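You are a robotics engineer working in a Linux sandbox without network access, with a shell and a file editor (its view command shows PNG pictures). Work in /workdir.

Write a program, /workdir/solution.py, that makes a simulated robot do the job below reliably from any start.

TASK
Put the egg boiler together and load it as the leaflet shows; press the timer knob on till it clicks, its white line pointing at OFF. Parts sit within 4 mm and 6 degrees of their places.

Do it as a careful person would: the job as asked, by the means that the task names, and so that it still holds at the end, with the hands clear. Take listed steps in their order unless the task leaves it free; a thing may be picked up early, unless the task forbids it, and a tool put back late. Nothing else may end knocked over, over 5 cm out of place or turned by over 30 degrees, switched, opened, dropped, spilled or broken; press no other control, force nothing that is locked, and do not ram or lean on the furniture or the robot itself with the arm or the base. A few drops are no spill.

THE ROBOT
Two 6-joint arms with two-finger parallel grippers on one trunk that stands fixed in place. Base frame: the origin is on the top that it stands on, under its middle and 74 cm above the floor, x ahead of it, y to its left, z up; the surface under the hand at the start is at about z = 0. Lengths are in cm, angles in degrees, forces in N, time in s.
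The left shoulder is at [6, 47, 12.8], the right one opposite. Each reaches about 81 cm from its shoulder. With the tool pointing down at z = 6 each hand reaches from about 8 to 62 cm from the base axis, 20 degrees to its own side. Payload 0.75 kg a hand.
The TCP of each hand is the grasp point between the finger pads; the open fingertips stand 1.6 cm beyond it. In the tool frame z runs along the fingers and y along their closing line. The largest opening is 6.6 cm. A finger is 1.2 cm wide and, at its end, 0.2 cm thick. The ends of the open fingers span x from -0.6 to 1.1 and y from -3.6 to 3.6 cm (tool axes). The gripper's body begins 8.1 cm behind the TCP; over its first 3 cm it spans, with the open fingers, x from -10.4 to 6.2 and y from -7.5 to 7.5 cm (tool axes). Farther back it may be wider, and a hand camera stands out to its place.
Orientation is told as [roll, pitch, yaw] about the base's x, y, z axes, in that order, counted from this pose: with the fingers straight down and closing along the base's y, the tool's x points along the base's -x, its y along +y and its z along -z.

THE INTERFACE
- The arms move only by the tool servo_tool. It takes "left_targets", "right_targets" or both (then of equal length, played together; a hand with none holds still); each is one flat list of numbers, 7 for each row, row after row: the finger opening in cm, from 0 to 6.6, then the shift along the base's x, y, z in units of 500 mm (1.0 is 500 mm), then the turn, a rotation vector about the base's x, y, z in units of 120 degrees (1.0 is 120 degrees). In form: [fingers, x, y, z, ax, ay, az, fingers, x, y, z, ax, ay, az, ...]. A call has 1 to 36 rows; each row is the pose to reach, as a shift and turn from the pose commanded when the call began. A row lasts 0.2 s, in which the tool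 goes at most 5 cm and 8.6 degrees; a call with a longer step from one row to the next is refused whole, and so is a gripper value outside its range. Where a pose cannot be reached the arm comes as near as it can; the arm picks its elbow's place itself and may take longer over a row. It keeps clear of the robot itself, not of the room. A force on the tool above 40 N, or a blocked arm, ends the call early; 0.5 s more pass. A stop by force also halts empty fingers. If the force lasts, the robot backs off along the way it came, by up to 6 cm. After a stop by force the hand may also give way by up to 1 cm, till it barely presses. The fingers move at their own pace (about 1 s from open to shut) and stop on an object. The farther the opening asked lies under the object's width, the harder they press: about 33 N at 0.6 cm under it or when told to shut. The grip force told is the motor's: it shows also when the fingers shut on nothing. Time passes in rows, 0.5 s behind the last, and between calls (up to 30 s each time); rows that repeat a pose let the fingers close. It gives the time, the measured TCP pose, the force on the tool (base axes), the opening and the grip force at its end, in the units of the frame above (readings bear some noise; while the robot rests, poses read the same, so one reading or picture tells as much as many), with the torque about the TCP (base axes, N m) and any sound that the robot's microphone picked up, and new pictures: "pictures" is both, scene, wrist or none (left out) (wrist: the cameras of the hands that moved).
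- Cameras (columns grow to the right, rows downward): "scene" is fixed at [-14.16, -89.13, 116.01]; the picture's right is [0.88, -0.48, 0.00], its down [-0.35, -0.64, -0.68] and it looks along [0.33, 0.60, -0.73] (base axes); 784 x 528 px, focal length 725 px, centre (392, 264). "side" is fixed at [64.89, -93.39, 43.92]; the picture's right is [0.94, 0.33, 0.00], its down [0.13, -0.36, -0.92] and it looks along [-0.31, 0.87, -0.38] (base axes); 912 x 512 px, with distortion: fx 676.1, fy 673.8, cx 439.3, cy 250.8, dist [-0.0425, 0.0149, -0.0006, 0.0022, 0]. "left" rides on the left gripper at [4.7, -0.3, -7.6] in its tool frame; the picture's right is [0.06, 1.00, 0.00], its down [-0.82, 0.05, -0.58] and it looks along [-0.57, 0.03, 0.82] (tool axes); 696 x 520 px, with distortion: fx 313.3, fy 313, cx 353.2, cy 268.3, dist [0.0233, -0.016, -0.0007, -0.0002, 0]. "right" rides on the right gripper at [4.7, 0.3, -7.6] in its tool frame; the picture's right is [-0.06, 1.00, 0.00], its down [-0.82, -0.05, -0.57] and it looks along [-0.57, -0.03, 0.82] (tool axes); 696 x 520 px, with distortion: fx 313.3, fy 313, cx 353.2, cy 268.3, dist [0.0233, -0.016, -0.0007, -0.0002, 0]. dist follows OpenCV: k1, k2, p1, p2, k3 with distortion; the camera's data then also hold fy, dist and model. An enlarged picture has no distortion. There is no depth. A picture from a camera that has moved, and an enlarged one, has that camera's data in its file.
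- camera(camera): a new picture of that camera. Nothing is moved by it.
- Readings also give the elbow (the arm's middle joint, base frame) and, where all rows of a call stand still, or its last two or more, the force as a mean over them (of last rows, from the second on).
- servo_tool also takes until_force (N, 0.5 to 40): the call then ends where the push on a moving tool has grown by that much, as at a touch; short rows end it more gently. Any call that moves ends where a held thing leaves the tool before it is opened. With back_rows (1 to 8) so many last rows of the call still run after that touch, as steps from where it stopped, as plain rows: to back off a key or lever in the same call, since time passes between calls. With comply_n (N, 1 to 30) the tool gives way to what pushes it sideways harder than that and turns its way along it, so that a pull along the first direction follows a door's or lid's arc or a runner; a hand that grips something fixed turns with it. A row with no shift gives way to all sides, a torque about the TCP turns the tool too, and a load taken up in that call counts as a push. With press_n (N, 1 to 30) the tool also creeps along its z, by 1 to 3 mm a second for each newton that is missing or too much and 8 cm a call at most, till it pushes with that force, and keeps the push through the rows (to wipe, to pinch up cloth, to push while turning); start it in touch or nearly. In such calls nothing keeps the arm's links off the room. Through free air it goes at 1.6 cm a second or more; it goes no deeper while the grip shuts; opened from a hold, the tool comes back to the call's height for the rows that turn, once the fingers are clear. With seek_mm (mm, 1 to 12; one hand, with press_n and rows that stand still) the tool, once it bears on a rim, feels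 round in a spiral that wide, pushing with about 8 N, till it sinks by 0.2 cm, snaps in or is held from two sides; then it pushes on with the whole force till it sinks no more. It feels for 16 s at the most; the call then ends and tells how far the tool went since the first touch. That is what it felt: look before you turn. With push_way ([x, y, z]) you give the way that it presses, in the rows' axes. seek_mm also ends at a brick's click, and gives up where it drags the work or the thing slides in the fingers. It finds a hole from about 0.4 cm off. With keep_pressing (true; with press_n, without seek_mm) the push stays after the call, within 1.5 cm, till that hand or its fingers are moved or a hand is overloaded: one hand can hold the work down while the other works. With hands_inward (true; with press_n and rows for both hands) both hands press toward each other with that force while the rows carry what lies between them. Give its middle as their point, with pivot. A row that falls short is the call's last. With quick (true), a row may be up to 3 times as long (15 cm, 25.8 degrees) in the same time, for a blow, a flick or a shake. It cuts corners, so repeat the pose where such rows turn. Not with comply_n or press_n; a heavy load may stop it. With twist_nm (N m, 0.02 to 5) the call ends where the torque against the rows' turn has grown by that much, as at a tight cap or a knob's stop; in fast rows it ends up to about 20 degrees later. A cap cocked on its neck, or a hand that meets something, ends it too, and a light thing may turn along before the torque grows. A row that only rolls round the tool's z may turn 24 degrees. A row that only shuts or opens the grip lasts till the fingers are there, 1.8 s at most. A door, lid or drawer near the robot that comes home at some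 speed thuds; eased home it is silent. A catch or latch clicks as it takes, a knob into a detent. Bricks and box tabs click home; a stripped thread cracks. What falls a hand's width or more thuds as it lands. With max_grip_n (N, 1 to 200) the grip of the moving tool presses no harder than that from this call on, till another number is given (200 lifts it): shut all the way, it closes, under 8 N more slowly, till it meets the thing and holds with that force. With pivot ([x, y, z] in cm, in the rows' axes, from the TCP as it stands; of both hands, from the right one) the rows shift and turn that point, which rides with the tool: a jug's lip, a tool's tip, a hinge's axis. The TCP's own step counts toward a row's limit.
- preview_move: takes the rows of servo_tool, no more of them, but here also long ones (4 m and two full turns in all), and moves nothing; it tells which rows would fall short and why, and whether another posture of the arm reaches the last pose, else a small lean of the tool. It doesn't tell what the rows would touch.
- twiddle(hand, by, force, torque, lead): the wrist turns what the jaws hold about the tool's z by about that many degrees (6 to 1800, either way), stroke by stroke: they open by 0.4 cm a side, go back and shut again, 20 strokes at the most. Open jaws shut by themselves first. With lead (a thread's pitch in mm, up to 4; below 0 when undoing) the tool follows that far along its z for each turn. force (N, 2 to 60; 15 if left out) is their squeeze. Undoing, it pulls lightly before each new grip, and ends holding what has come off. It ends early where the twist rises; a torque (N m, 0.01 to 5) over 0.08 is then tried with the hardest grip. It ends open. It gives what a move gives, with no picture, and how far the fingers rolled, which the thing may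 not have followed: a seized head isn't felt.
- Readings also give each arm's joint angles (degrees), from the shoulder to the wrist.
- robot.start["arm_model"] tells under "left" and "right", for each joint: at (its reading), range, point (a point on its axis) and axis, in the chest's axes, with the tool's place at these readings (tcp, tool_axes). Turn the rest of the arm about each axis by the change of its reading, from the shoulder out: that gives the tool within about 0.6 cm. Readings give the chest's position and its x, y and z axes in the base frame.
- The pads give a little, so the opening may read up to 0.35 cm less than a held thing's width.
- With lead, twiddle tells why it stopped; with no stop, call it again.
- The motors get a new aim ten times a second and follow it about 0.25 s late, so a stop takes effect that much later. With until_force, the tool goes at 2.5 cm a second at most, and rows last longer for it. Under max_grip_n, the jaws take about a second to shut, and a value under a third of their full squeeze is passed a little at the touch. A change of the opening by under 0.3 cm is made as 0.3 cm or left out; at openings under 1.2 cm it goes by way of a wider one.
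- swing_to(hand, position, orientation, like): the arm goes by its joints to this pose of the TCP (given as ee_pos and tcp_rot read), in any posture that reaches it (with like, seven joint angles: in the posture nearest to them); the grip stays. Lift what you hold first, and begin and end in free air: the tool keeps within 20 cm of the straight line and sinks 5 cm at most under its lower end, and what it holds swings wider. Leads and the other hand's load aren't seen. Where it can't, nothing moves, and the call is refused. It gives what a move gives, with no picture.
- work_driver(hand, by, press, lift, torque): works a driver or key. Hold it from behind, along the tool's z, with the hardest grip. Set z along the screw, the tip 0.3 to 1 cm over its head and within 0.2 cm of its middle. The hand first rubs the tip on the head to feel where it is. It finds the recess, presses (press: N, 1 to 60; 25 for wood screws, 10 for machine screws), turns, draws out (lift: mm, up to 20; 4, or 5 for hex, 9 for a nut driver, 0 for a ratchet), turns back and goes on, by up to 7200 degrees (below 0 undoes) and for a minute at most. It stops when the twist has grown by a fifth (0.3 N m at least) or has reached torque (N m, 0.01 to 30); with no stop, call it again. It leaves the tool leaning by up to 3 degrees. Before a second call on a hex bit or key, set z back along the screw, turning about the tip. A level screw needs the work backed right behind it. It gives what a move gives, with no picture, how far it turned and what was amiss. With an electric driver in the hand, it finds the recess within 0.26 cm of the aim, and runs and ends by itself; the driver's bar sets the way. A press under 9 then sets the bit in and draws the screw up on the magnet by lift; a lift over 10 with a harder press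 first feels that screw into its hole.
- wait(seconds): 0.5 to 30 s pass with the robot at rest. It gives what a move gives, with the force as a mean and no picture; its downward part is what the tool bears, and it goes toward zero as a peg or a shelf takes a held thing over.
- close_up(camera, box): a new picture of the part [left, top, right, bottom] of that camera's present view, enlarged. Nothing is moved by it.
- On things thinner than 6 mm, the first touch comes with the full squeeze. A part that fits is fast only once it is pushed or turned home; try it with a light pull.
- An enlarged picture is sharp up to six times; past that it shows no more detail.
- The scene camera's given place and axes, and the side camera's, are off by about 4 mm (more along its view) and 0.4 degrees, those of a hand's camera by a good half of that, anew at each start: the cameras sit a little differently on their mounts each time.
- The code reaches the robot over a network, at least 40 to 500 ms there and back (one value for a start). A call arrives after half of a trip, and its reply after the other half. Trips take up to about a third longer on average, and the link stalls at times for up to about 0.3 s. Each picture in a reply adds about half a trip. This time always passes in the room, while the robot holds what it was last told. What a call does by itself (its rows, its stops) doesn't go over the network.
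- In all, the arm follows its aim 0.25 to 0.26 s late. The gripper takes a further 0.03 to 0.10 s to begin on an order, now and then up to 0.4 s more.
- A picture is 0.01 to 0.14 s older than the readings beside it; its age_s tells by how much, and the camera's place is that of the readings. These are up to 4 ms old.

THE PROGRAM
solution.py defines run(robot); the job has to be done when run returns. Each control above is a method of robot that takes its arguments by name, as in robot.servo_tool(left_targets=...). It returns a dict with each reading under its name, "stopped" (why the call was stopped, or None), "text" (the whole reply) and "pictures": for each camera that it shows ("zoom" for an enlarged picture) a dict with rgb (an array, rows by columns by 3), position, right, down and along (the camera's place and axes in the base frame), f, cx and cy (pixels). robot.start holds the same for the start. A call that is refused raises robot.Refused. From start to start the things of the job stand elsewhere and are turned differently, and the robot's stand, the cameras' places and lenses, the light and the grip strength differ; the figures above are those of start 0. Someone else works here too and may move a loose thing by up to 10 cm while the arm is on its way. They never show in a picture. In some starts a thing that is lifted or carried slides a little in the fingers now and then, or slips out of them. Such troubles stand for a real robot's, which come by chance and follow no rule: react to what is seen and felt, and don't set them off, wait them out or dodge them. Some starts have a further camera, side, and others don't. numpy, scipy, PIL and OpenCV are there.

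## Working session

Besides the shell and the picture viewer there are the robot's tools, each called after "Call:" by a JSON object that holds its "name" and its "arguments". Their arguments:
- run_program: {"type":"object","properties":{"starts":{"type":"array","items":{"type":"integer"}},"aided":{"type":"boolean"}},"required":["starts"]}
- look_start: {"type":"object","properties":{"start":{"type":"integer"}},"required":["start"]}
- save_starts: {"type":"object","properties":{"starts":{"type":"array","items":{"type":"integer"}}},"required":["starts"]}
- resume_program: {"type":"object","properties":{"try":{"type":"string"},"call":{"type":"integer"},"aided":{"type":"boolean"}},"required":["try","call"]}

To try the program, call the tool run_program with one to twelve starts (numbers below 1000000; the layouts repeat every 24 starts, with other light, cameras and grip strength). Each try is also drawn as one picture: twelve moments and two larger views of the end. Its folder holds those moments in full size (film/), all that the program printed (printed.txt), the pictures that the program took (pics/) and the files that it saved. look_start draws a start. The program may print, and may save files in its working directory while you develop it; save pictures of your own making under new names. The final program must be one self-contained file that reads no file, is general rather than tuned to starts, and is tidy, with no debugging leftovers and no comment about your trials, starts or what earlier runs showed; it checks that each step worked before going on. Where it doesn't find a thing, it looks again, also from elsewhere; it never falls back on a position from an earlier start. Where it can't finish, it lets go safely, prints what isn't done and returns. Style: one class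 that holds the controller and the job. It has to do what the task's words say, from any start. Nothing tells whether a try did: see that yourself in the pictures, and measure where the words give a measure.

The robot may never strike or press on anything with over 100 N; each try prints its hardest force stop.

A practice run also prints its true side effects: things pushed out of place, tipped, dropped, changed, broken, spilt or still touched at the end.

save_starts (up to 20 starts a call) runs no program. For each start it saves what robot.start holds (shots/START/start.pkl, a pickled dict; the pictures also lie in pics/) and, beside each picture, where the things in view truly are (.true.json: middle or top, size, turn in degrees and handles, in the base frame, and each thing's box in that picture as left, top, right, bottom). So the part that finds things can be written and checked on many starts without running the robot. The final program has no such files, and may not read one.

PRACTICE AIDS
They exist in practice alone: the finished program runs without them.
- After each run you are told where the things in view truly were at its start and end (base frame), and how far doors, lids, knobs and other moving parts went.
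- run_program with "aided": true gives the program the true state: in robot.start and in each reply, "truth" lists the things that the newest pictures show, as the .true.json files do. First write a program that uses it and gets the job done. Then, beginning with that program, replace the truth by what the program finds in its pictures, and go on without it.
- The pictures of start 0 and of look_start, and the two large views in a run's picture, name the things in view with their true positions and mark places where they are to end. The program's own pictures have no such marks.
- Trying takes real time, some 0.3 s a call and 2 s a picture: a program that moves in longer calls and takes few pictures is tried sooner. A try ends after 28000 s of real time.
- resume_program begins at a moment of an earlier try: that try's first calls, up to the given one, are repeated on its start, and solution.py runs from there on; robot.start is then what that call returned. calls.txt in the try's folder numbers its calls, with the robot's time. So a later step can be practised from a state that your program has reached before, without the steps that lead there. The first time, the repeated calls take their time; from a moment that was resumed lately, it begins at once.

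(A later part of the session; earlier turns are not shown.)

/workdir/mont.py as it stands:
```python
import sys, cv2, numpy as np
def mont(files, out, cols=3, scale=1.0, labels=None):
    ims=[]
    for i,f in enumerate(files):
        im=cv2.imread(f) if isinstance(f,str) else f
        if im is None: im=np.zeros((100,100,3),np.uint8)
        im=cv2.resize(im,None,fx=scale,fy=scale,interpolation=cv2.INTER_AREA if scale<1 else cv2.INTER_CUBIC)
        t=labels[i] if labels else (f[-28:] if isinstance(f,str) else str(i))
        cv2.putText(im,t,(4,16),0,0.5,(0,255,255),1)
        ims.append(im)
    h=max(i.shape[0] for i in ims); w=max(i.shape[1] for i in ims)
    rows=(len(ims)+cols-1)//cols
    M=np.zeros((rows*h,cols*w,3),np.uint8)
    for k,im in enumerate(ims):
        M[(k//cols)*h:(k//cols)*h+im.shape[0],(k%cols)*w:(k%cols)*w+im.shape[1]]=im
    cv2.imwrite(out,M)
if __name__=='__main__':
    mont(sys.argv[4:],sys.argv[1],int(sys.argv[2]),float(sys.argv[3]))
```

View /workdir/view/a.png

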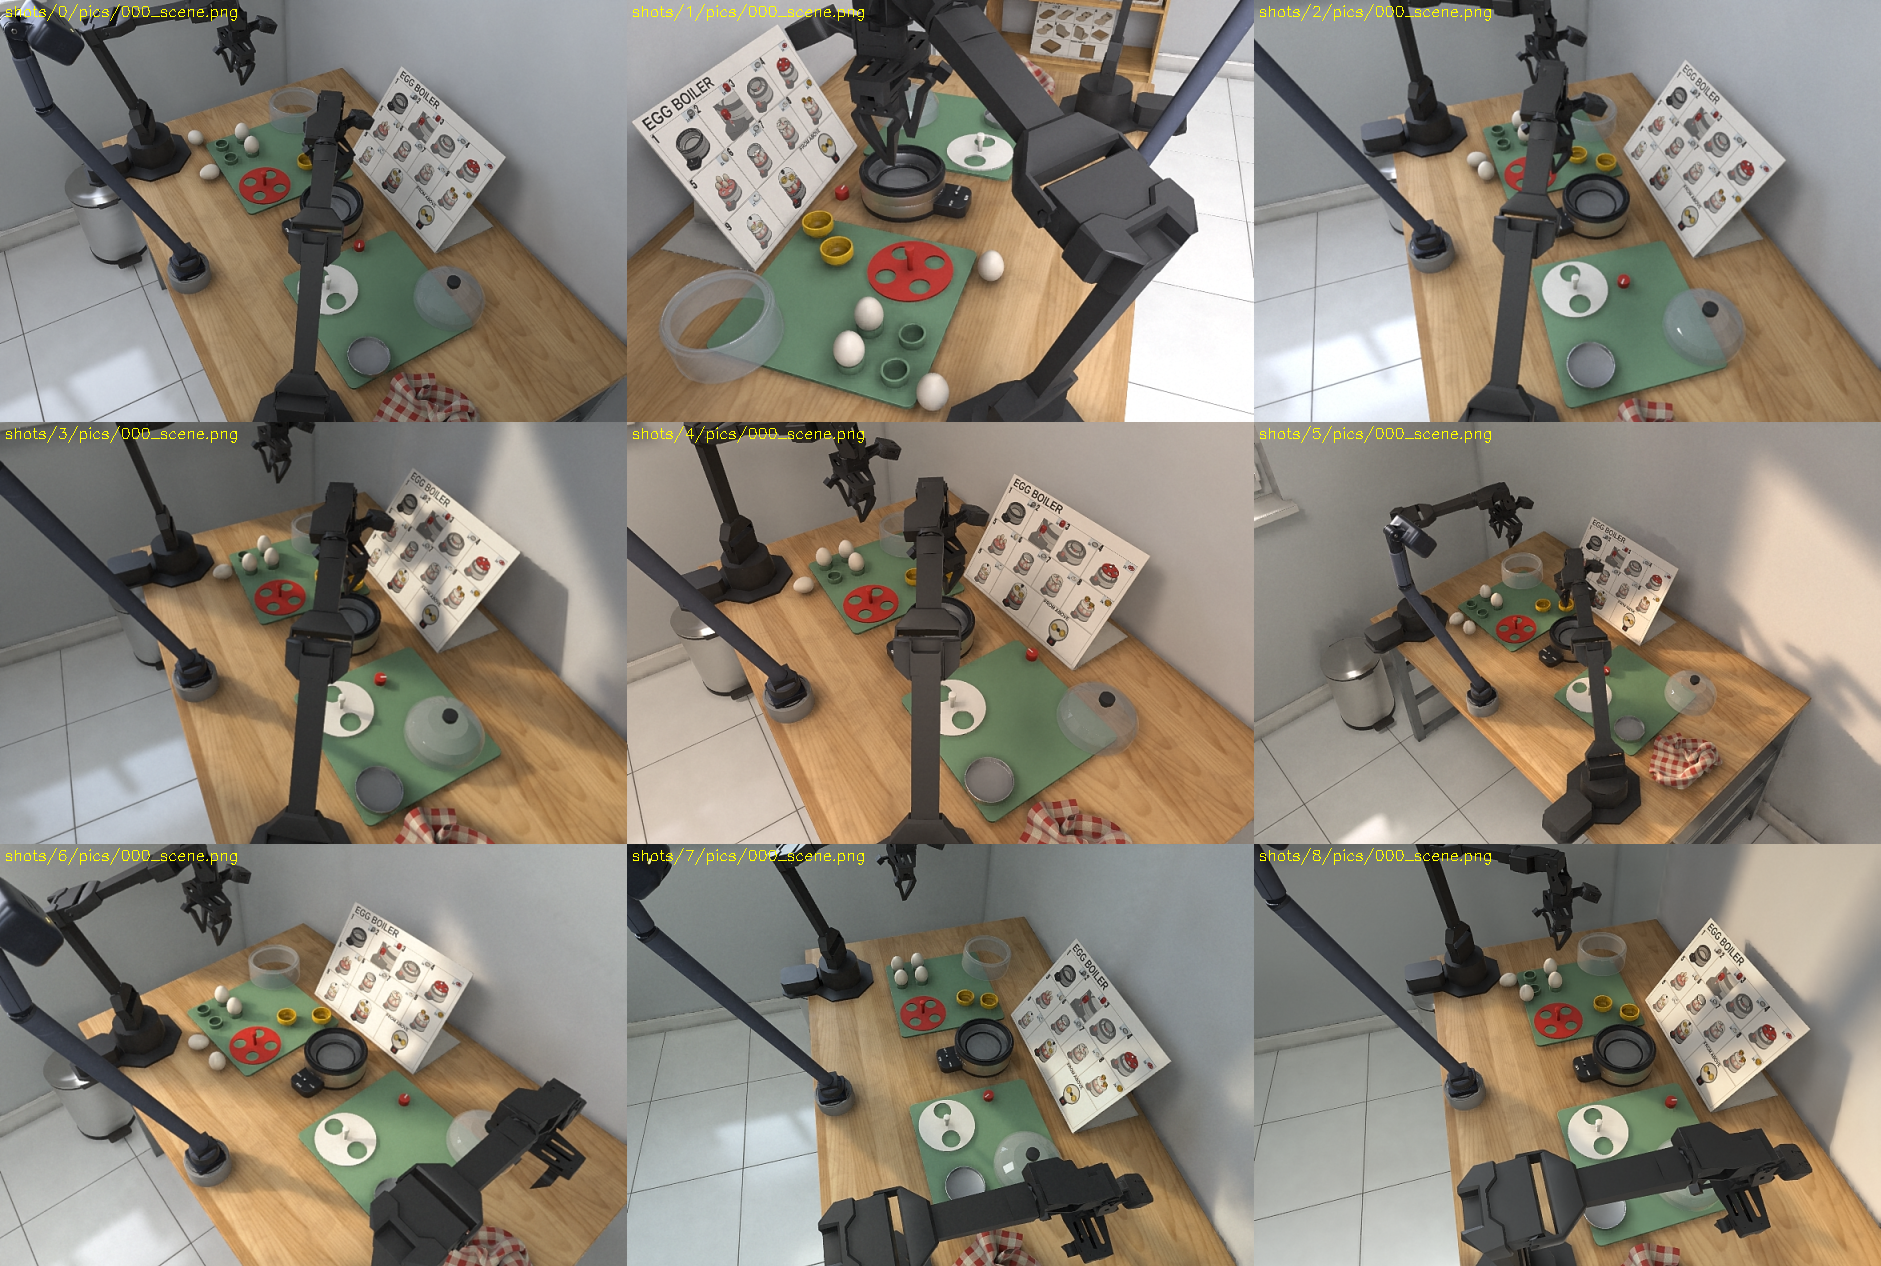

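```bash
cd /workdir; python3 - <<'E'
import json,glob,pickle
for s in range(24):
    th={}
    for f in glob.glob(f'shots/{s}/pics/*.true.json'):
        for t in json.load(open(f))['things']:
            if 'centre' not in t or 'yaw' not in t: print(t); continue
            th[(t['name'],tuple(t['centre']))]=t
    d=pickle.load(open(f'shots/{s}/start.pkl','rb'))
    print('--',s,list(d['pictures']), d['left_ee_pos'],d['right_ee_pos'], d['pictures']['scene']['position'], d['pictures']['scene']['f'], d['arm_model']['left']['point'][0])
    print('; '.join(f"{k[0].split()[-1] if 'rack' not in k[0] else k[0][:3]} {k[1]} y{t['yaw']:.0f}".replace(', ',',')+(f" t{t['tilt']}" if t['tilt'] else '') for k,t in sorted(th.items())))
E
```

```text
-- 0 ['scene', 'right', 'left', 'side'] [30.81, 35.67, 27.84] [35.06, -3.86, 23.12] [-14.16 -89.13 116.01] 725.3 [6.0, 47.0, -4.8]
lid (50.6,-36.0,5.0) y55; base (37.0,0.0,3.9) y-90; leaflet (66.6,-1.6,13.3) y-90; board (35.7,-27.7,0.4) y-90; board (37.5,28.0,1.2) y-90; cup (43.5,21.0,2.2) y-90; cup (45.2,13.2,2.2) y102; red (29.3,19.5,3.4) y-90; ring (50.9,42.9,4.0) y-137 t4; knob (40.7,-12.2,1.7) y-37; dish (26.2,-39.7,1.6) y11; whi (27.4,-19.5,3.1) y-90; egg (17.3,30.6,2.2) y89 t90; egg (19.3,47.0,2.1) y-174 t101; egg (31.9,33.6,4.3) y-90; egg (31.9,40.4,4.3) y-90
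{'name': 'red napkin', 'centre': [30.8, -57.2, 2.1], 'corners': [[22.1, -61.8, 0.3], [37.7, -64.2, 0.4], [37.1, -49.0, 0.1], [19.1, -52.4, 0.9]], 'top_z': 6.1, 'own_corners': [[31.3, -55.2, 0.1], [40.4, -59.6, 0.2], [37.1, -49.0, 0.1], [20.7, -53.4, 0.1]], 'lies_open': 0.33, 'box': [410, 463, 601, 521]}
{'name': 'red napkin', 'centre': [30.8, -57.2, 2.1], 'corners': [[22.1, -61.8, 0.3], [37.7, -64.2, 0.4], [37.1, -49.0, 0.1], [19.1, -52.4, 0.9]], 'top_z': 6.1, 'own_corners': [[31.3, -55.2, 0.1], [40.4, -59.6, 0.2], [37.1, -49.0, 0.1], [20.7, -53.4, 0.1]], 'lies_open': 0.33, 'box': [486, 67, 535, 119]}
{'name': 'red napkin', 'centre': [30.8, -57.2, 2.1], 'corners': [[22.1, -61.8, 0.3], [37.7, -64.2, 0.4], [37.1, -49.0, 0.1], [19.1, -52.4, 0.9]], 'top_z': 6.1, 'own_corners': [[31.3, -55.2, 0.1], [40.4, -59.6, 0.2], [37.1, -49.0, 0.1], [20.7, -53.4, 0.1]], 'lies_open': 0.33, 'box': [24, -9, 341, 147]}
{'name': 'red napkin', 'centre': [30.8, -57.2, 2.1], 'corners': [[22.1, -61.8, 0.3], [37.7, -64.2, 0.4], [37.1, -49.0, 0.1], [19.1, -52.4, 0.9]], 'top_z': 6.1, 'own_corners': [[31.3, -55.2, 0.1], [40.4, -59.6, 0.2], [37.1, -49.0, 0.1], [20.7, -53.4, 0.1]], 'lies_open': 0.33}
-- 1 ['scene', 'right', 'left', 'side'] [25.47, 33.3, 35.27] [39.45, -47.07, 20.19] [ 3.78 85.36 68.77] 725.3 [6.0, 47.0, -4.8]
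lid (51.2,-31.7,5.0) y97; base (37.0,0.0,3.9) y-90; board (37.5,-28.0,0.4) y-90; board (37.5,28.0,1.2) y-90; cup (43.5,21.0,2.2) y-90; cup (50.0,15.5,2.2) y-90; red (30.6,19.9,3.4) y-94; ring (51.5,41.7,4.0) y-95 t4; knob (51.3,3.4,0.9) y2; dish (27.8,-35.3,1.6) y160; whi (29.3,-19.8,3.1) y-90; egg (17.6,16.5,2.9) y-104; egg (18.9,42.4,2.9) y-30; egg (31.9,33.6,4.3) y-90; egg (31.9,40.4,4.3) y-90
-- 2 ['scene', 'right', 'left', 'side'] [35.23, 26.87, 23.29] [28.79, -0.2, 22.96] [  7.14 -73.85  87.95] 581.8 [6.0, 47.0, -4.8]
lid (49.8,-37.5,5.0) y176; base (38.2,-0.1,3.9) y-86; leaflet (67.5,0.6,13.3) y-91; board (35.8,-28.6,0.4) y-94; board (37.5,28.0,1.2) y-90; cup (43.5,21.0,2.2) y-90; cup (50.0,15.5,2.2) y-90; red (29.3,19.5,3.4) y-90; ring (52.6,35.2,4.2) y-91; knob (39.0,-21.9,1.7) y-44; dish (25.1,-37.8,1.6) y-94; whi (28.3,-19.8,3.1) y-94; egg (16.5,28.8,2.2) y78 t89; egg (17.8,22.6,2.9) y-64; egg (31.9,33.6,4.3) y-90; egg (31.9,40.4,4.3) y-90
-- 3 ['scene', 'right', 'left', 'side'] [37.25, 41.35, 25.7] [34.83, -4.36, 22.96] [ -0.13 -66.92  84.47] 546.7 [6.0, 47.0, -4.8]
lid (43.8,-35.5,5.0) y-88; base (37.0,0.0,3.9) y-90; leaflet (66.5,5.2,13.3) y-90; board (36.0,-28.3,0.4) y-88; board (37.0,27.5,1.2) y-92; cup (42.8,20.3,2.2) y-92; cup (49.1,14.6,2.2) y-92; red (28.5,19.3,3.4) y-92; ring (48.9,39.0,4.1) y15 t5; knob (39.1,-17.7,1.7) y68; dish (25.4,-40.3,1.6) y2; whi (27.5,-20.4,3.1) y-88; egg (16.8,35.2,2.2) y-90 t90; egg (24.8,33.5,4.3) y-92; egg (31.6,33.3,4.3) y-92; egg (31.8,40.1,4.3) y-92
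-- 4 ['scene', 'right', 'left', 'side'] [28.68, 20.82, 28.34] [34.85, -4.84, 23.02] [ -5.14 -69.56  86.35] 600.5 [6.0, 47.0, -4.8]
lid (52.5,-38.9,4.8) y-174 t4; base (35.1,-0.9,3.9) y-89; leaflet (66.7,-4.5,13.3) y-88; board (37.0,-27.9,0.4) y-89; board (37.2,27.4,1.2) y-91; cup (43.1,20.3,2.2) y-91; cup (49.5,14.7,2.2) y-91; red (28.9,19.0,3.4) y-91; ring (50.4,37.9,4.1) y-18 t5; knob (52.3,-17.9,1.7) y-176; dish (25.1,-38.0,1.6) y-13; whi (28.8,-19.8,3.1) y-89; egg (16.3,33.8,2.3) y-22 t75; egg (25.0,40.0,4.3) y-91; egg (31.7,33.1,4.3) y-91; egg (31.8,39.9,4.3) y-91
-- 5 ['scene', 'right', 'left', 'side'] [40.16, 36.58, 25.66] [34.92, -4.72, 22.95] [ -60.44 -103.44  142.55] 725.3 [6.0, 47.0, -4.8]
lid (50.5,-42.3,4.7) y118 t4; base (36.4,-0.1,3.9) y-93; leaflet (66.1,4.6,13.3) y-92; board (35.4,-28.0,0.4) y-88; board (37.5,28.0,1.2) y-90; cup (43.5,21.0,2.2) y-90; cup (50.0,15.5,2.2) y-90; red (29.3,19.5,3.4) y-90; ring (50.4,41.3,4.0) y-142 t4; knob (37.6,-17.1,1.7) y-13; dish (25.8,-38.4,1.6) y-88; whi (26.8,-20.2,3.1) y-88; egg (16.1,37.1,2.2) y-89 t93; egg (16.5,29.7,2.9) y33; egg (31.9,33.6,4.3) y-90; egg (31.9,40.4,4.3) y-90
{'name': 'red napkin', 'centre': [30.8, -52.2, 2.1], 'corners': [[22.1, -56.8, 0.3], [37.7, -59.2, 0.4], [37.1, -44.0, 0.1], [19.1, -47.4, 0.9]], 'top_z': 6.1, 'own_corners': [[31.3, -50.2, 0.1], [40.4, -54.6, 0.2], [37.1, -44.0, 0.1], [20.7, -48.4, 0.1]], 'lies_open': 0.33, 'box': [407, 362, 560, 439]}
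{'name': 'red napkin', 'centre': [30.8, -52.2, 2.1], 'corners': [[22.1, -56.8, 0.3], [37.7, -59.2, 0.4], [37.1, -44.0, 0.1], [19.1, -47.4, 0.9]], 'top_z': 6.1, 'own_corners': [[31.3, -50.2, 0.1], [40.4, -54.6, 0.2], [37.1, -44.0, 0.1], [20.7, -48.4, 0.1]], 'lies_open': 0.33, 'box': [553, 477, 667, 528]}
{'name': 'red napkin', 'centre': [30.8, -52.2, 2.1], 'corners': [[22.1, -56.8, 0.3], [37.7, -59.2, 0.4], [37.1, -44.0, 0.1], [19.1, -47.4, 0.9]], 'top_z': 6.1, 'own_corners': [[31.3, -50.2, 0.1], [40.4, -54.6, 0.2], [37.1, -44.0, 0.1], [20.7, -48.4, 0.1]], 'lies_open': 0.33, 'box': [154, -9, 444, 140]}
{'name': 'red napkin', 'centre': [30.8, -52.2, 2.1], 'corners': [[22.1, -56.8, 0.3], [37.7, -59.2, 0.4], [37.1, -44.0, 0.1], [19.1, -47.4, 0.9]], 'top_z': 6.1, 'own_corners': [[31.3, -50.2, 0.1], [40.4, -54.6, 0.2], [37.1, -44.0, 0.1], [20.7, -48.4, 0.1]], 'lies_open': 0.33}
-- 6 ['scene', 'right', 'left', 'side'] [26.41, 32.6, 34.42] [39.53, -46.99, 20.26] [-15.11 -57.8   97.81] 595.3 [6.0, 47.0, -4.8]
lid (52.2,-35.6,4.8) y52 t4; base (39.2,4.6,3.9) y-87; board (36.6,-22.5,0.4) y-90; board (37.5,33.0,1.2) y-90; cup (41.9,26.5,2.2) y114; cup (50.0,20.5,2.2) y-90; red (29.3,24.5,3.4) y-90; ring (52.2,46.9,3.9) y-63 t4; knob (47.0,-15.4,1.7) y105; dish (26.5,-32.4,1.6) y-90; whi (28.5,-14.3,3.1) y-90; egg (17.2,34.3,2.2) y55 t87; egg (17.3,24.5,2.9) y-172; egg (31.9,38.6,4.3) y-90; egg (31.9,45.4,4.3) y-90
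{'name': 'red napkin', 'centre': [30.8, -52.2, 2.1], 'corners': [[22.1, -56.8, 0.3], [37.7, -59.2, 0.4], [37.1, -44.0, 0.1], [19.1, -47.4, 0.9]], 'top_z': 6.1, 'own_corners': [[31.3, -50.2, 0.1], [40.4, -54.6, 0.2], [37.1, -44.0, 0.1], [20.7, -48.4, 0.1]], 'lies_open': 0.33, 'box': [449, 383, 621, 475]}
{'name': 'red napkin', 'centre': [30.8, -52.2, 2.1], 'corners': [[22.1, -56.8, 0.3], [37.7, -59.2, 0.4], [37.1, -44.0, 0.1], [19.1, -47.4, 0.9]], 'top_z': 6.1, 'own_corners': [[31.3, -50.2, 0.1], [40.4, -54.6, 0.2], [37.1, -44.0, 0.1], [20.7, -48.4, 0.1]], 'lies_open': 0.33, 'box': [406, 481, 519, 528]}
{'name': 'red napkin', 'centre': [30.8, -52.2, 2.1], 'corners': [[22.1, -56.8, 0.3], [37.7, -59.2, 0.4], [37.1, -44.0, 0.1], [19.1, -47.4, 0.9]], 'top_z': 6.1, 'own_corners': [[31.3, -50.2, 0.1], [40.4, -54.6, 0.2], [37.1, -44.0, 0.1], [20.7, -48.4, 0.1]], 'lies_open': 0.33, 'box': [136, -9, 433, 148]}
{'name': 'red napkin', 'centre': [30.8, -52.2, 2.1], 'corners': [[22.1, -56.8, 0.3], [37.7, -59.2, 0.4], [37.1, -44.0, 0.1], [19.1, -47.4, 0.9]], 'top_z': 6.1, 'own_corners': [[31.3, -50.2, 0.1], [40.4, -54.6, 0.2], [37.1, -44.0, 0.1], [20.7, -48.4, 0.1]], 'lies_open': 0.33}
-- 7 ['scene', 'right', 'left', 'side'] [27.89, 37.42, 36.22] [39.49, -47.02, 20.19] [ 15.77 -58.81  94.57] 496.7 [6.0, 47.0, -4.8]
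lid (43.2,-30.0,5.0) y-88; base (40.3,5.0,3.9) y-87; board (35.5,-22.7,0.4) y-88; board (37.5,33.0,1.2) y-90; cup (43.5,26.0,2.2) y-90; cup (50.4,22.9,2.2) y92; red (29.3,24.5,3.4) y-90; ring (55.2,41.6,4.1) y35 t5; knob (40.0,-9.5,1.7) y-63; dish (27.4,-31.3,1.6) y17; whi (27.1,-14.7,3.1) y-88; egg (25.1,38.6,4.3) y-90; egg (25.1,45.4,4.3) y-90; egg (31.9,38.6,4.3) y-90; egg (31.9,45.4,4.3) y-90
{'name': 'red napkin', 'centre': [30.8, -57.2, 2.1], 'corners': [[22.1, -61.8, 0.3], [37.7, -64.2, 0.4], [37.1, -49.0, 0.1], [19.1, -52.4, 0.9]], 'top_z': 6.1, 'own_corners': [[31.3, -55.2, 0.1], [40.4, -59.6, 0.2], [37.1, -49.0, 0.1], [20.7, -53.4, 0.1]], 'lies_open': 0.33, 'box': [499, 176, 585, 220]}
{'name': 'red napkin', 'centre': [30.8, -57.2, 2.1], 'corners': [[22.1, -61.8, 0.3], [37.7, -64.2, 0.4], [37.1, -49.0, 0.1], [19.1, -52.4, 0.9]], 'top_z': 6.1, 'own_corners': [[31.3, -55.2, 0.1], [40.4, -59.6, 0.2], [37.1, -49.0, 0.1], [20.7, -53.4, 0.1]], 'lies_open': 0.33, 'box': [458, 499, 532, 528]}
{'name': 'red napkin', 'centre': [30.8, -57.2, 2.1], 'corners': [[22.1, -61.8, 0.3], [37.7, -64.2, 0.4], [37.1, -49.0, 0.1], [19.1, -52.4, 0.9]], 'top_z': 6.1, 'own_corners': [[31.3, -55.2, 0.1], [40.4, -59.6, 0.2], [37.1, -49.0, 0.1], [20.7, -53.4, 0.1]], 'lies_open': 0.33, 'box': [16, -9, 338, 147]}
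{'name': 'red napkin', 'centre': [30.8, -57.2, 2.1], 'corners': [[22.1, -61.8, 0.3], [37.7, -64.2, 0.4], [37.1, -49.0, 0.1], [19.1, -52.4, 0.9]], 'top_z': 6.1, 'own_corners': [[31.3, -55.2, 0.1], [40.4, -59.6, 0.2], [37.1, -49.0, 0.1], [20.7, -53.4, 0.1]], 'lies_open': 0.33}
-- 8 ['scene', 'right', 'left', 'side'] [31.83, 27.15, 23.27] [39.47, -47.11, 20.22] [ 10.31 -64.28  89.2 ] 513.1 [6.0, 47.0, -4.8]
lid (45.0,-35.5,5.0) y-90; base (39.7,-1.3,3.9) y-89; board (37.5,-28.0,0.4) y-90; board (37.6,26.7,1.2) y-91; cup (43.5,19.7,2.2) y-91; cup (50.0,14.1,2.2) y-91; red (29.3,18.3,3.4) y-91; ring (50.3,41.6,4.0) y-22 t4; knob (49.2,-17.3,1.7) y77; dish (24.8,-37.5,1.6) y67; whi (29.3,-19.8,3.1) y-90; egg (18.1,38.8,2.1) y-88 t100; egg (22.3,29.7,3.7) y23; egg (32.0,32.4,4.3) y-91; egg (32.1,39.2,4.3) y-91
-- 9 ['scene', 'right', 'left', 'side'] [41.33, 31.29, 23.19] [27.67, -7.67, 27.57] [-31.58  64.62  71.56] 725.3 [6.0, 47.0, -4.8]
lid (44.9,-37.9,5.0) y173; base (37.4,-5.0,3.9) y-93; leaflet (66.9,-7.2,13.3) y-88; board (35.0,-32.7,0.4) y-88; board (37.5,23.0,1.2) y-90; cup (40.9,10.5,2.2) y91; cup (50.0,10.5,2.2) y-90; red (29.3,14.5,3.4) y-90; ring (49.9,29.8,4.2) y3; knob (40.0,-22.2,1.7) y-4; dish (25.4,-43.0,1.6) y-88; whi (26.6,-24.8,3.1) y-88; egg (16.7,32.4,2.9) y3; egg (25.1,28.6,4.3) y-90; egg (31.9,28.6,4.3) y-90; egg (33.2,43.8,2.2) y172 t89
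{'name': 'red napkin', 'centre': [30.8, -57.2, 2.1], 'corners': [[22.1, -61.8, 0.3], [37.7, -64.2, 0.4], [37.1, -49.0, 0.1], [19.1, -52.4, 0.9]], 'top_z': 6.1, 'own_corners': [[31.3, -55.2, 0.1], [40.4, -59.6, 0.2], [37.1, -49.0, 0.1], [20.7, -53.4, 0.1]], 'lies_open': 0.33, 'box': [388, 446, 614, 521]}
{'name': 'red napkin', 'centre': [30.8, -57.2, 2.1], 'corners': [[22.1, -61.8, 0.3], [37.7, -64.2, 0.4], [37.1, -49.0, 0.1], [19.1, -52.4, 0.9]], 'top_z': 6.1, 'own_corners': [[31.3, -55.2, 0.1], [40.4, -59.6, 0.2], [37.1, -49.0, 0.1], [20.7, -53.4, 0.1]], 'lies_open': 0.33, 'box': [471, 481, 591, 528]}
{'name': 'red napkin', 'centre': [30.8, -57.2, 2.1], 'corners': [[22.1, -61.8, 0.3], [37.7, -64.2, 0.4], [37.1, -49.0, 0.1], [19.1, -52.4, 0.9]], 'top_z': 6.1, 'own_corners': [[31.3, -55.2, 0.1], [40.4, -59.6, 0.2], [37.1, -49.0, 0.1], [20.7, -53.4, 0.1]], 'lies_open': 0.33, 'box': [-2, -9, 328, 141]}
{'name': 'red napkin', 'centre': [30.8, -57.2, 2.1], 'corners': [[22.1, -61.8, 0.3], [37.7, -64.2, 0.4], [37.1, -49.0, 0.1], [19.1, -52.4, 0.9]], 'top_z': 6.1, 'own_corners': [[31.3, -55.2, 0.1], [40.4, -59.6, 0.2], [37.1, -49.0, 0.1], [20.7, -53.4, 0.1]], 'lies_open': 0.33}
-- 10 ['scene', 'right', 'left', 'side'] [30.8, 28.39, 33.7] [39.43, -47.2, 20.22] [ -5.56 -76.14 127.8 ] 725.3 [6.0, 47.0, -4.8]
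lid (53.6,-34.9,5.0) y100 t6; base (38.9,-1.9,3.9) y-91; board (36.6,-28.5,0.4) y-90; board (37.4,28.0,1.2) y-91; cup (43.3,20.9,2.2) y-91; cup (49.8,15.3,2.2) y-91; red (29.1,19.6,3.4) y-91; ring (50.9,43.7,3.9) y77 t4; knob (39.9,-15.5,1.7) y-107; dish (26.5,-38.5,1.6) y-90; whi (28.4,-20.3,3.1) y-90; egg (18.8,44.6,2.0) y-110 t101; egg (25.1,33.7,4.3) y-91; egg (31.9,33.6,4.3) y-91; egg (34.2,48.4,2.2) y-154 t88
-- 11 ['scene', 'right', 'left', 'side'] [31.37, 27.67, 27.74] [28.47, -3.7, 26.58] [ -8.84 -93.58 119.33] 725.3 [6.0, 47.0, -4.8]
lid (52.4,-41.5,4.8) y-31 t4; base (37.0,0.0,3.9) y-90; leaflet (66.3,1.8,13.3) y-88; board (37.2,28.2,1.2) y-89; board (37.5,-28.0,0.4) y-90; cup (43.3,21.4,2.2) y-89; cup (46.2,13.9,2.2) y-95; red (29.2,19.6,3.4) y-89; ring (51.5,39.9,4.0) y-102 t4; knob (49.4,-21.7,1.7) y111; dish (29.2,-34.6,1.6) y110; whi (26.8,-17.8,3.1) y5; egg (18.6,32.3,2.9) y-134; egg (24.6,40.4,4.3) y-89; egg (31.5,33.7,4.3) y-89; egg (32.1,50.0,2.2) y4 t91
-- 12 ['scene', 'right', 'left', 'side'] [40.94, 30.95, 23.18] [34.79, -4.93, 22.98] [-15.53 -65.68  92.65] 591.5 [6.0, 47.0, -4.8]
lid (52.5,-40.8,4.8) y-129 t4; base (35.1,-0.1,3.9) y-86; leaflet (65.7,0.6,13.3) y-89; board (36.6,-28.5,0.4) y-90; board (37.7,27.7,1.2) y-90; cup (41.8,16.7,2.2) y-119; cup (50.2,15.3,2.2) y-90; red (29.5,19.2,3.4) y-90; ring (53.5,38.8,4.0) y51 t4; knob (51.3,-17.3,1.7) y-57; dish (27.3,-36.9,1.6) y22; whi (28.3,-20.4,3.1) y-90; egg (19.5,37.0,2.9) y175; egg (21.5,30.5,3.7) y-92; egg (32.0,40.1,4.3) y-90; egg (32.1,33.3,4.3) y-90
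{'name': 'red napkin', 'centre': [30.8, -57.2, 2.1], 'corners': [[22.1, -61.8, 0.3], [37.7, -64.2, 0.4], [37.1, -49.0, 0.1], [19.1, -52.4, 0.9]], 'top_z': 6.1, 'own_corners': [[31.3, -55.2, 0.1], [40.4, -59.6, 0.2], [37.1, -49.0, 0.1], [20.7, -53.4, 0.1]], 'lies_open': 0.33, 'box': [550, 120, 639, 163]}
{'name': 'red napkin', 'centre': [30.8, -57.2, 2.1], 'corners': [[22.1, -61.8, 0.3], [37.7, -64.2, 0.4], [37.1, -49.0, 0.1], [19.1, -52.4, 0.9]], 'top_z': 6.1, 'own_corners': [[31.3, -55.2, 0.1], [40.4, -59.6, 0.2], [37.1, -49.0, 0.1], [20.7, -53.4, 0.1]], 'lies_open': 0.33, 'box': [470, 490, 576, 528]}
{'name': 'red napkin', 'centre': [30.8, -57.2, 2.1], 'corners': [[22.1, -61.8, 0.3], [37.7, -64.2, 0.4], [37.1, -49.0, 0.1], [19.1, -52.4, 0.9]], 'top_z': 6.1, 'own_corners': [[31.3, -55.2, 0.1], [40.4, -59.6, 0.2], [37.1, -49.0, 0.1], [20.7, -53.4, 0.1]], 'lies_open': 0.33, 'box': [21, -9, 338, 151]}
{'name': 'red napkin', 'centre': [30.8, -57.2, 2.1], 'corners': [[22.1, -61.8, 0.3], [37.7, -64.2, 0.4], [37.1, -49.0, 0.1], [19.1, -52.4, 0.9]], 'top_z': 6.1, 'own_corners': [[31.3, -55.2, 0.1], [40.4, -59.6, 0.2], [37.1, -49.0, 0.1], [20.7, -53.4, 0.1]], 'lies_open': 0.33}
-- 13 ['scene', 'right', 'left', 'side'] [37.85, 41.85, 25.77] [39.49, -47.0, 20.22] [ -7.69 -79.22 123.98] 725.3 [6.0, 47.0, -4.8]
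lid (50.5,-38.6,4.8) y84 t4; base (37.3,0.7,3.9) y-92; board (34.8,-26.5,0.4) y-90; board (37.5,28.0,1.2) y-90; cup (41.6,17.8,2.2) y111; cup (50.0,15.5,2.2) y-90; red (29.3,19.5,3.4) y-90; ring (54.8,36.4,4.1) y-1 t5; knob (37.1,-13.4,1.7) y15; dish (26.8,-35.1,1.6) y8; whi (26.6,-18.3,3.1) y-90; egg (16.2,33.1,2.9) y165; egg (25.1,40.4,4.3) y-90; egg (29.6,49.5,2.3) y-6 t77; egg (31.9,33.6,4.3) y-90
{'name': 'red napkin', 'centre': [30.8, -57.2, 2.1], 'corners': [[22.1, -61.8, 0.3], [37.7, -64.2, 0.4], [37.1, -49.0, 0.1], [19.1, -52.4, 0.9]], 'top_z': 6.1, 'own_corners': [[31.3, -55.2, 0.1], [40.4, -59.6, 0.2], [37.1, -49.0, 0.1], [20.7, -53.4, 0.1]], 'lies_open': 0.33, 'box': [434, 451, 671, 521]}
{'name': 'red napkin', 'centre': [30.8, -57.2, 2.1], 'corners': [[22.1, -61.8, 0.3], [37.7, -64.2, 0.4], [37.1, -49.0, 0.1], [19.1, -52.4, 0.9]], 'top_z': 6.1, 'own_corners': [[31.3, -55.2, 0.1], [40.4, -59.6, 0.2], [37.1, -49.0, 0.1], [20.7, -53.4, 0.1]], 'lies_open': 0.33, 'box': [541, 442, 678, 528]}
{'name': 'red napkin', 'centre': [30.8, -57.2, 2.1], 'corners': [[22.1, -61.8, 0.3], [37.7, -64.2, 0.4], [37.1, -49.0, 0.1], [19.1, -52.4, 0.9]], 'top_z': 6.1, 'own_corners': [[31.3, -55.2, 0.1], [40.4, -59.6, 0.2], [37.1, -49.0, 0.1], [20.7, -53.4, 0.1]], 'lies_open': 0.33, 'box': [32, -9, 347, 139]}
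{'name': 'red napkin', 'centre': [30.8, -57.2, 2.1], 'corners': [[22.1, -61.8, 0.3], [37.7, -64.2, 0.4], [37.1, -49.0, 0.1], [19.1, -52.4, 0.9]], 'top_z': 6.1, 'own_corners': [[31.3, -55.2, 0.1], [40.4, -59.6, 0.2], [37.1, -49.0, 0.1], [20.7, -53.4, 0.1]], 'lies_open': 0.33}
-- 14 ['scene', 'right', 'left', 'side'] [38.18, 41.33, 25.82] [39.47, -46.89, 20.22] [-29.63 -77.21 109.71] 725.3 [6.0, 47.0, -4.8]
lid (45.0,-35.5,5.0) y-90; base (35.7,1.2,3.9) y-92; board (37.5,-28.0,0.4) y-90; board (37.5,28.0,1.2) y-90; cup (43.5,21.0,2.2) y-90; cup (50.0,15.5,2.2) y-90; red (29.3,19.5,3.4) y-90; ring (44.8,45.9,4.1) y95 t5; knob (48.4,-17.7,1.7) y-75; dish (26.6,-39.3,1.6) y148; whi (29.3,-19.8,3.1) y-90; egg (18.2,21.1,2.9) y5; egg (25.1,40.4,4.3) y-90; egg (31.9,33.6,4.3) y-90; egg (31.9,40.4,4.3) y-90
-- 15 ['scene', 'right', 'left', 'side'] [30.13, 29.23, 33.86] [28.63, -2.48, 23.0] [ -0.74 -77.4   84.11] 621.4 [6.0, 47.0, -4.8]
lid (54.8,-36.1,4.9) y-102 t5; base (36.4,-0.3,3.9) y-92; leaflet (66.6,0.7,13.3) y-89; board (37.1,28.5,1.2) y-92; board (37.5,-28.0,0.4) y-90; cup (40.2,16.1,2.2) y4; cup (48.9,20.5,2.2) y79; red (28.6,20.3,3.4) y-92; ring (53.9,40.8,3.9) y165 t4; knob (49.0,-12.7,1.7) y-40; dish (26.1,-37.6,1.6) y-33; whi (29.3,-19.8,3.1) y-90; egg (15.4,21.7,2.9) y129; egg (15.8,36.4,2.9) y-93; egg (25.3,45.5,3.7) y3; egg (31.8,34.3,4.3) y-92
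{'name': 'red napkin', 'centre': [30.8, -62.2, 2.1], 'corners': [[22.1, -66.8, 0.3], [37.7, -69.2, 0.4], [37.1, -54.0, 0.1], [19.1, -57.4, 0.9]], 'top_z': 6.1, 'own_corners': [[31.3, -60.2, 0.1], [40.4, -64.6, 0.2], [37.1, -54.0, 0.1], [20.7, -58.4, 0.1]], 'lies_open': 0.33, 'box': [432, 397, 584, 488]}
{'name': 'red napkin', 'centre': [30.8, -62.2, 2.1], 'corners': [[22.1, -66.8, 0.3], [37.7, -69.2, 0.4], [37.1, -54.0, 0.1], [19.1, -57.4, 0.9]], 'top_z': 6.1, 'own_corners': [[31.3, -60.2, 0.1], [40.4, -64.6, 0.2], [37.1, -54.0, 0.1], [20.7, -58.4, 0.1]], 'lies_open': 0.33, 'box': [506, 481, 630, 528]}
{'name': 'red napkin', 'centre': [30.8, -62.2, 2.1], 'corners': [[22.1, -66.8, 0.3], [37.7, -69.2, 0.4], [37.1, -54.0, 0.1], [19.1, -57.4, 0.9]], 'top_z': 6.1, 'own_corners': [[31.3, -60.2, 0.1], [40.4, -64.6, 0.2], [37.1, -54.0, 0.1], [20.7, -58.4, 0.1]], 'lies_open': 0.33, 'box': [54, -9, 308, 130]}
{'name': 'red napkin', 'centre': [30.8, -62.2, 2.1], 'corners': [[22.1, -66.8, 0.3], [37.7, -69.2, 0.4], [37.1, -54.0, 0.1], [19.1, -57.4, 0.9]], 'top_z': 6.1, 'own_corners': [[31.3, -60.2, 0.1], [40.4, -64.6, 0.2], [37.1, -54.0, 0.1], [20.7, -58.4, 0.1]], 'lies_open': 0.33}
-- 16 ['scene', 'right', 'left', 'side'] [31.65, 27.37, 26.13] [39.57, -46.82, 25.45] [ -4.58 -68.09  97.55] 596.4 [6.0, 47.0, -4.8]
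lid (54.0,-40.7,4.9) y-130 t5; base (36.0,-4.1,3.9) y-92; board (36.3,-33.1,0.4) y-89; board (37.5,23.0,1.2) y-90; cup (43.5,16.0,2.2) y-90; cup (50.0,10.5,2.2) y-90; red (29.3,14.5,3.4) y-90; ring (44.0,33.5,4.2) y-89; knob (52.3,-10.6,0.9) y-80; dish (29.7,-41.9,1.6) y106; whi (32.7,-26.7,3.1) y87; egg (15.5,18.0,2.9) y-47; egg (17.2,38.6,2.9) y-141; egg (26.8,44.0,2.3) y-14 t74; egg (31.9,28.6,4.3) y-90
-- 17 ['scene', 'right', 'left', 'side'] [36.2, 30.64, 26.92] [28.71, -0.24, 23.01] [-24.67 -51.44  87.42] 695.6 [6.0, 47.0, -4.8]
lid (50.7,-32.1,5.0) y-170; base (35.8,-0.2,3.9) y83; leaflet (66.6,1.4,13.3) y-89; board (37.5,-28.0,0.4) y-90; board (37.5,28.0,1.2) y-90; cup (40.8,20.0,2.2) y174; cup (50.0,15.5,2.2) y-90; red (29.3,19.5,3.4) y-90; ring (48.4,41.0,4.1) y-118 t5; knob (51.0,-19.4,1.7) y-82; dish (27.5,-38.0,1.6) y-90; whi (29.3,-19.8,3.1) y-90; egg (15.1,35.3,2.2) y-83 t87; egg (17.6,28.8,2.9) y-29; egg (31.9,33.6,4.3) y-90; egg (31.9,40.4,4.3) y-90
-- 18 ['scene', 'right', 'left', 'side'] [40.8, 36.1, 26.04] [28.71, -1.44, 22.96] [ -4.31 -87.64 119.44] 725.3 [6.0, 47.0, -4.8]
lid (52.4,-32.9,5.0) y-11; base (37.4,-1.4,3.9) y-91; leaflet (67.5,1.0,13.3) y-90; board (36.7,-28.5,0.4) y-91; board (37.5,28.0,1.2) y-90; cup (45.4,13.3,2.2) y-19; cup (50.0,21.7,2.2) y-23; red (30.8,19.2,3.4) y178; ring (49.2,44.9,4.0) y-89 t4; knob (40.1,-18.6,1.7) y176; dish (26.5,-38.3,1.6) y-91; whi (26.9,-20.1,3.1) y-180; egg (17.2,25.6,2.9) y124; egg (17.5,36.9,2.9) y-139; egg (31.9,33.6,4.3) y-90; egg (31.9,40.4,4.3) y-90
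-- 19 ['scene', 'right', 'left', 'side'] [34.4, 35.13, 28.7] [28.65, -2.31, 23.05] [ -2.35 -84.97 114.36] 725.3 [6.0, 47.0, -4.8]
lid (47.8,-31.3,5.0) y93; base (35.3,0.5,3.9) y-93; leaflet (65.5,0.0,13.3) y-90; board (37.5,-28.0,0.4) y-90; board (37.5,28.0,1.2) y-90; cup (43.5,21.0,2.2) y-90; cup (51.3,12.8,2.2) y179; red (29.3,19.5,3.4) y-90; ring (51.3,36.8,4.2) y-125; knob (42.8,-12.6,1.7) y-80; dish (26.3,-35.5,1.6) y150; whi (29.3,-19.8,3.1) y-90; egg (17.3,22.3,2.9) y132; egg (19.7,43.2,2.7) y-91 t27; egg (27.3,49.3,2.3) y176 t76; egg (31.9,33.6,4.3) y-90
-- 20 ['scene', 'right', 'left', 'side'] [31.64, 27.4, 30.76] [28.35, -4.54, 25.42] [ 59.42 -53.43  94.93] 443.2 [6.0, 47.0, -4.8]
lid (50.3,-32.1,5.0) y92; base (36.9,-0.5,3.9) y-90; leaflet (66.8,2.1,13.3) y-90; board (37.5,-28.0,0.4) y-90; board (37.5,28.0,1.2) y-90; cup (43.5,21.0,2.2) y-90; cup (50.0,15.5,2.2) y-90; red (29.3,19.5,3.4) y-90; ring (43.5,37.4,4.2) y-90; knob (52.4,-15.3,1.7) y-57; dish (24.8,-38.8,1.6) y-119; whi (31.0,-18.4,3.1) y-5; egg (17.9,37.3,2.9) y-142; egg (18.3,29.5,2.9) y80; egg (31.9,33.6,4.3) y-90; egg (31.9,40.4,4.3) y-90
-- 21 ['scene', 'right', 'left', 'side'] [31.79, 35.67, 33.34] [28.74, -0.55, 22.98] [  9.14 -81.55  81.57] 583.3 [6.0, 47.0, -4.8]
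lid (52.2,-38.9,4.8) y-1 t4; base (35.9,0.1,3.9) y-90; leaflet (66.9,-4.5,13.3) y-92; board (36.0,-28.4,0.4) y-88; board (37.5,28.0,1.2) y-90; cup (43.5,21.0,2.2) y-90; cup (50.0,15.5,2.2) y-90; red (29.3,19.5,3.4) y-90; ring (49.6,38.6,4.2) y-112 t5; knob (46.6,-11.8,1.7) y117; dish (26.3,-38.7,1.6) y-88; whi (27.5,-20.4,3.1) y-88; egg (18.3,35.4,2.9) y-83; egg (21.3,48.7,2.3) y-16 t77; egg (25.1,33.6,4.3) y-90; egg (31.9,40.4,4.3) y-90
-- 22 ['scene', 'right', 'left', 'side'] [34.81, 23.2, 23.23] [34.41, -7.09, 23.03] [ -12.12 -103.17  113.77] 725.3 [6.0, 47.0, -4.8]
lid (54.9,-42.7,4.8) y49 t4; base (36.2,-5.9,3.9) y-87; leaflet (66.0,-1.0,13.3) y-88; board (37.5,-33.0,0.4) y-90; board (37.5,23.0,1.2) y-90; cup (43.5,16.0,2.2) y-90; cup (50.0,10.5,2.2) y-90; red (29.3,14.5,3.4) y-90; ring (52.8,32.5,4.1) y3 t5; knob (40.6,-25.4,1.7) y-3; dish (26.3,-39.9,1.6) y88; whi (29.3,-24.8,3.1) y-90; egg (17.5,9.2,2.9) y-136; egg (17.5,34.2,2.9) y178; egg (23.5,39.2,3.7) y92; egg (31.9,28.6,4.3) y-90
-- 23 ['scene', 'right', 'left', 'side'] [32.07, 26.94, 29.32] [28.67, -1.92, 23.07] [ 67.16 -57.26 100.31] 421.4 [6.0, 47.0, -4.8]
lid (54.9,-36.9,4.9) y52 t5; base (38.6,1.2,3.9) y92; leaflet (66.5,-1.6,13.3) y-88; board (37.5,-28.0,0.4) y-90; board (37.5,28.0,1.2) y-90; cup (43.5,21.0,2.2) y-90; cup (50.0,15.5,2.2) y-90; red (29.3,19.5,3.4) y-90; ring (56.2,33.9,4.0) y178 t5; knob (50.0,-11.8,1.7) y118; dish (27.5,-38.0,1.6) y-90; whi (26.8,-19.6,3.1) y92; egg (15.1,15.3,2.9) y40; egg (19.0,37.2,2.9) y107; egg (31.9,40.4,4.3) y-90; egg (38.8,29.0,2.9) y-88 t95
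```

```bash
cd /workdir; python3 mont.py view/a.png 4 0.6 $(for i in 9 10 11 12 13 14 15 16 17 18 19 20 21 22 23; do echo shots/$i/pics/000_scene.png; done)
```

```text
(no output)
```

View /workdir/view/a.png

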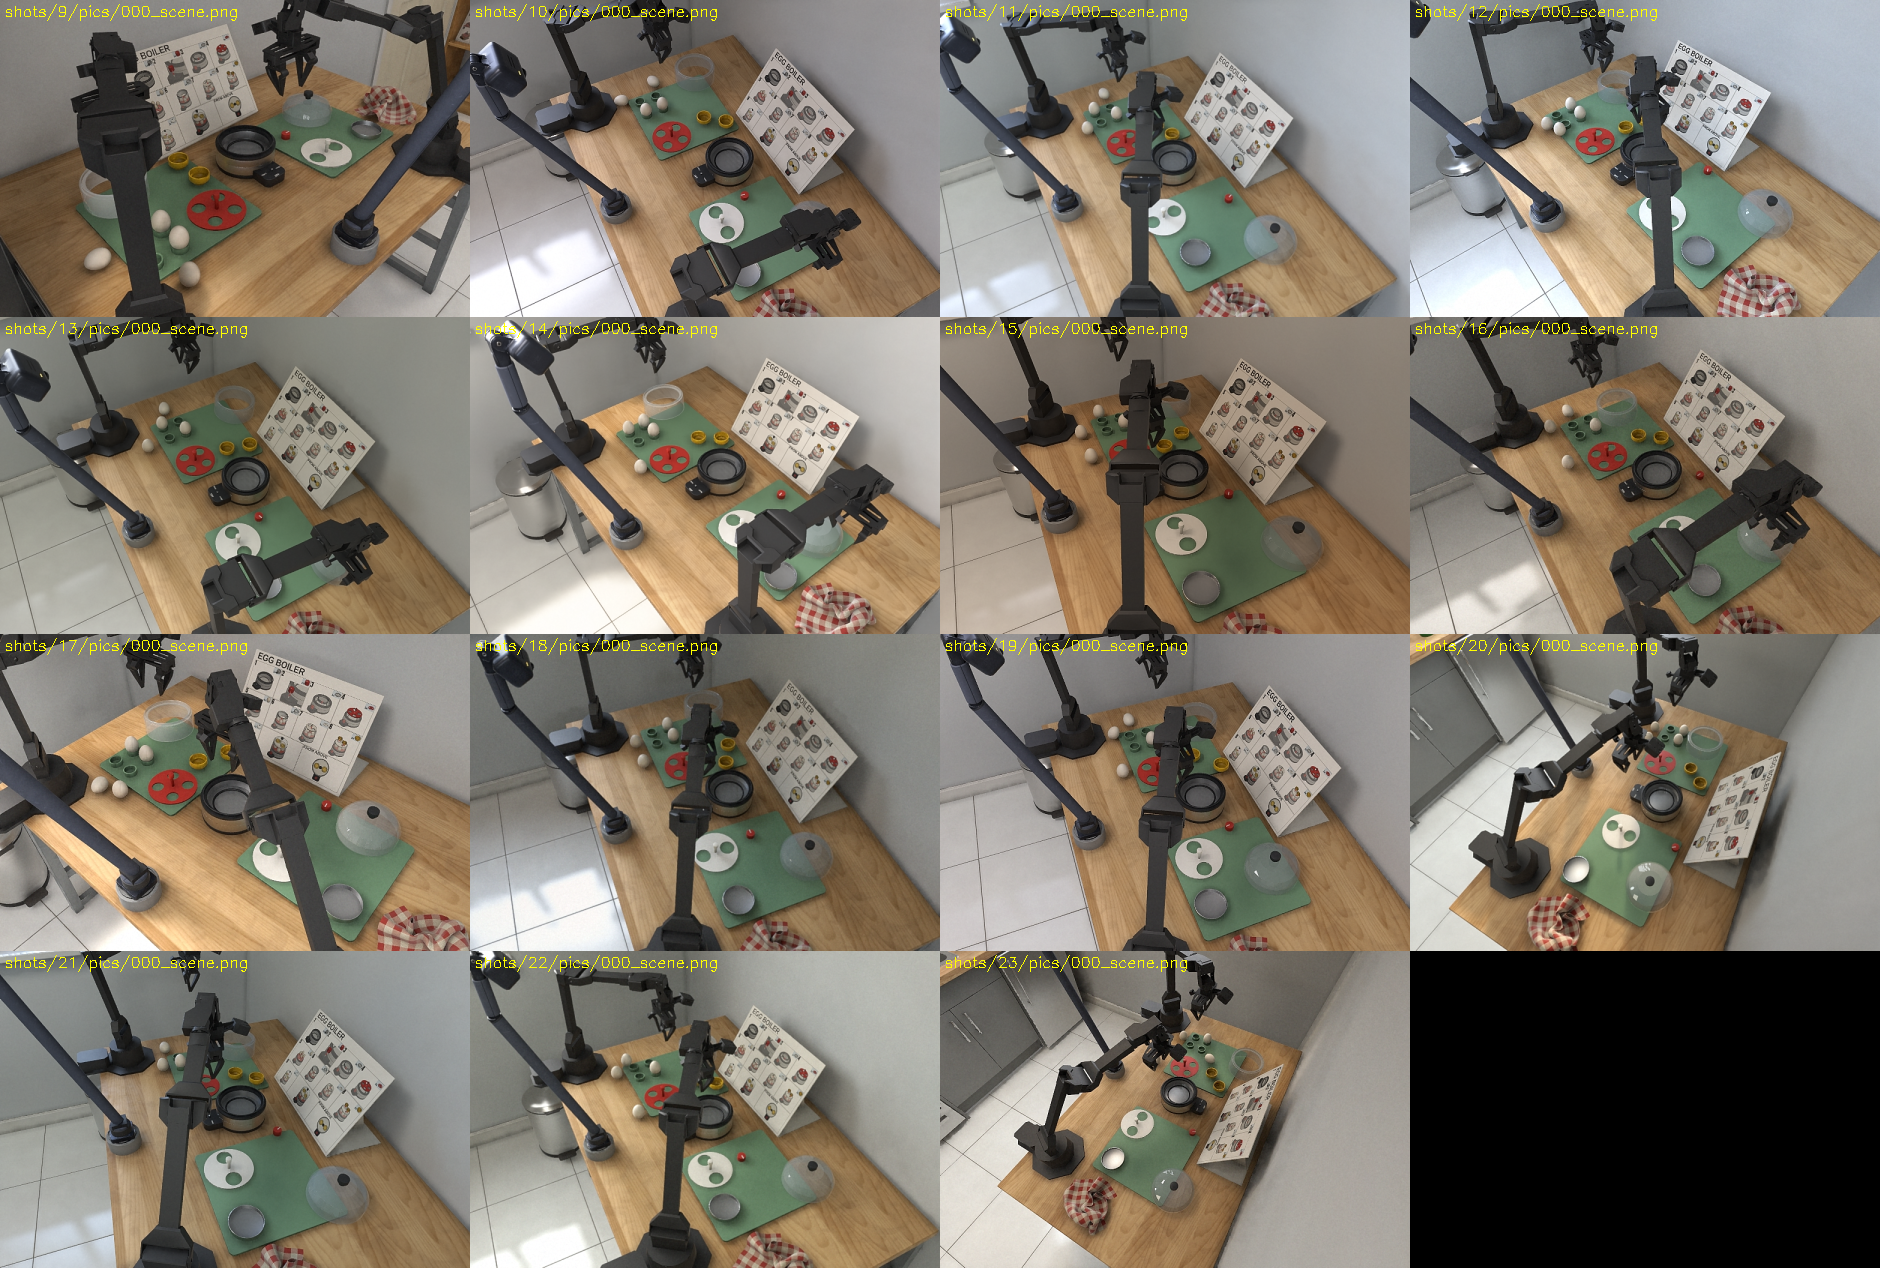

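```bash
cd /workdir; cat > solution.py <<'E'
import numpy as np, cv2
def run(robot):
    print(dir(robot))
    def sv(n,r,k='zoom'):
        p=r['pictures'][k]
        print(n,{a:(b if a!='rgb' else b.shape) for a,b in p.items()})
        print(r['text'][:300])
    sv('a',robot.close_up(camera='scene',box=[0,20,300,340]))
    sv('b',robot.close_up(camera='scene',box=[0,90,150,230]))
    sv('c',robot.close_up(camera='scene',box=[110,20,260,160]))
    sv('d',robot.close_up(camera='scene',box=[70,190,220,340]))
    sv('e',robot.close_up(camera='scene',box=[150,110,300,250]))
    sv('f',robot.close_up(camera='scene',box=[280,160,440,300]))
    sv('g',robot.close_up(camera='scene',box=[200,220,420,400]))
    sv('h',robot.close_up(camera='scene',box=[230,340,430,520]))
    sv('i',robot.close_up(camera='scene',box=[30,320,220,490]))
    print(robot.start.get('truth'))
E
```

```text
(no output)
```

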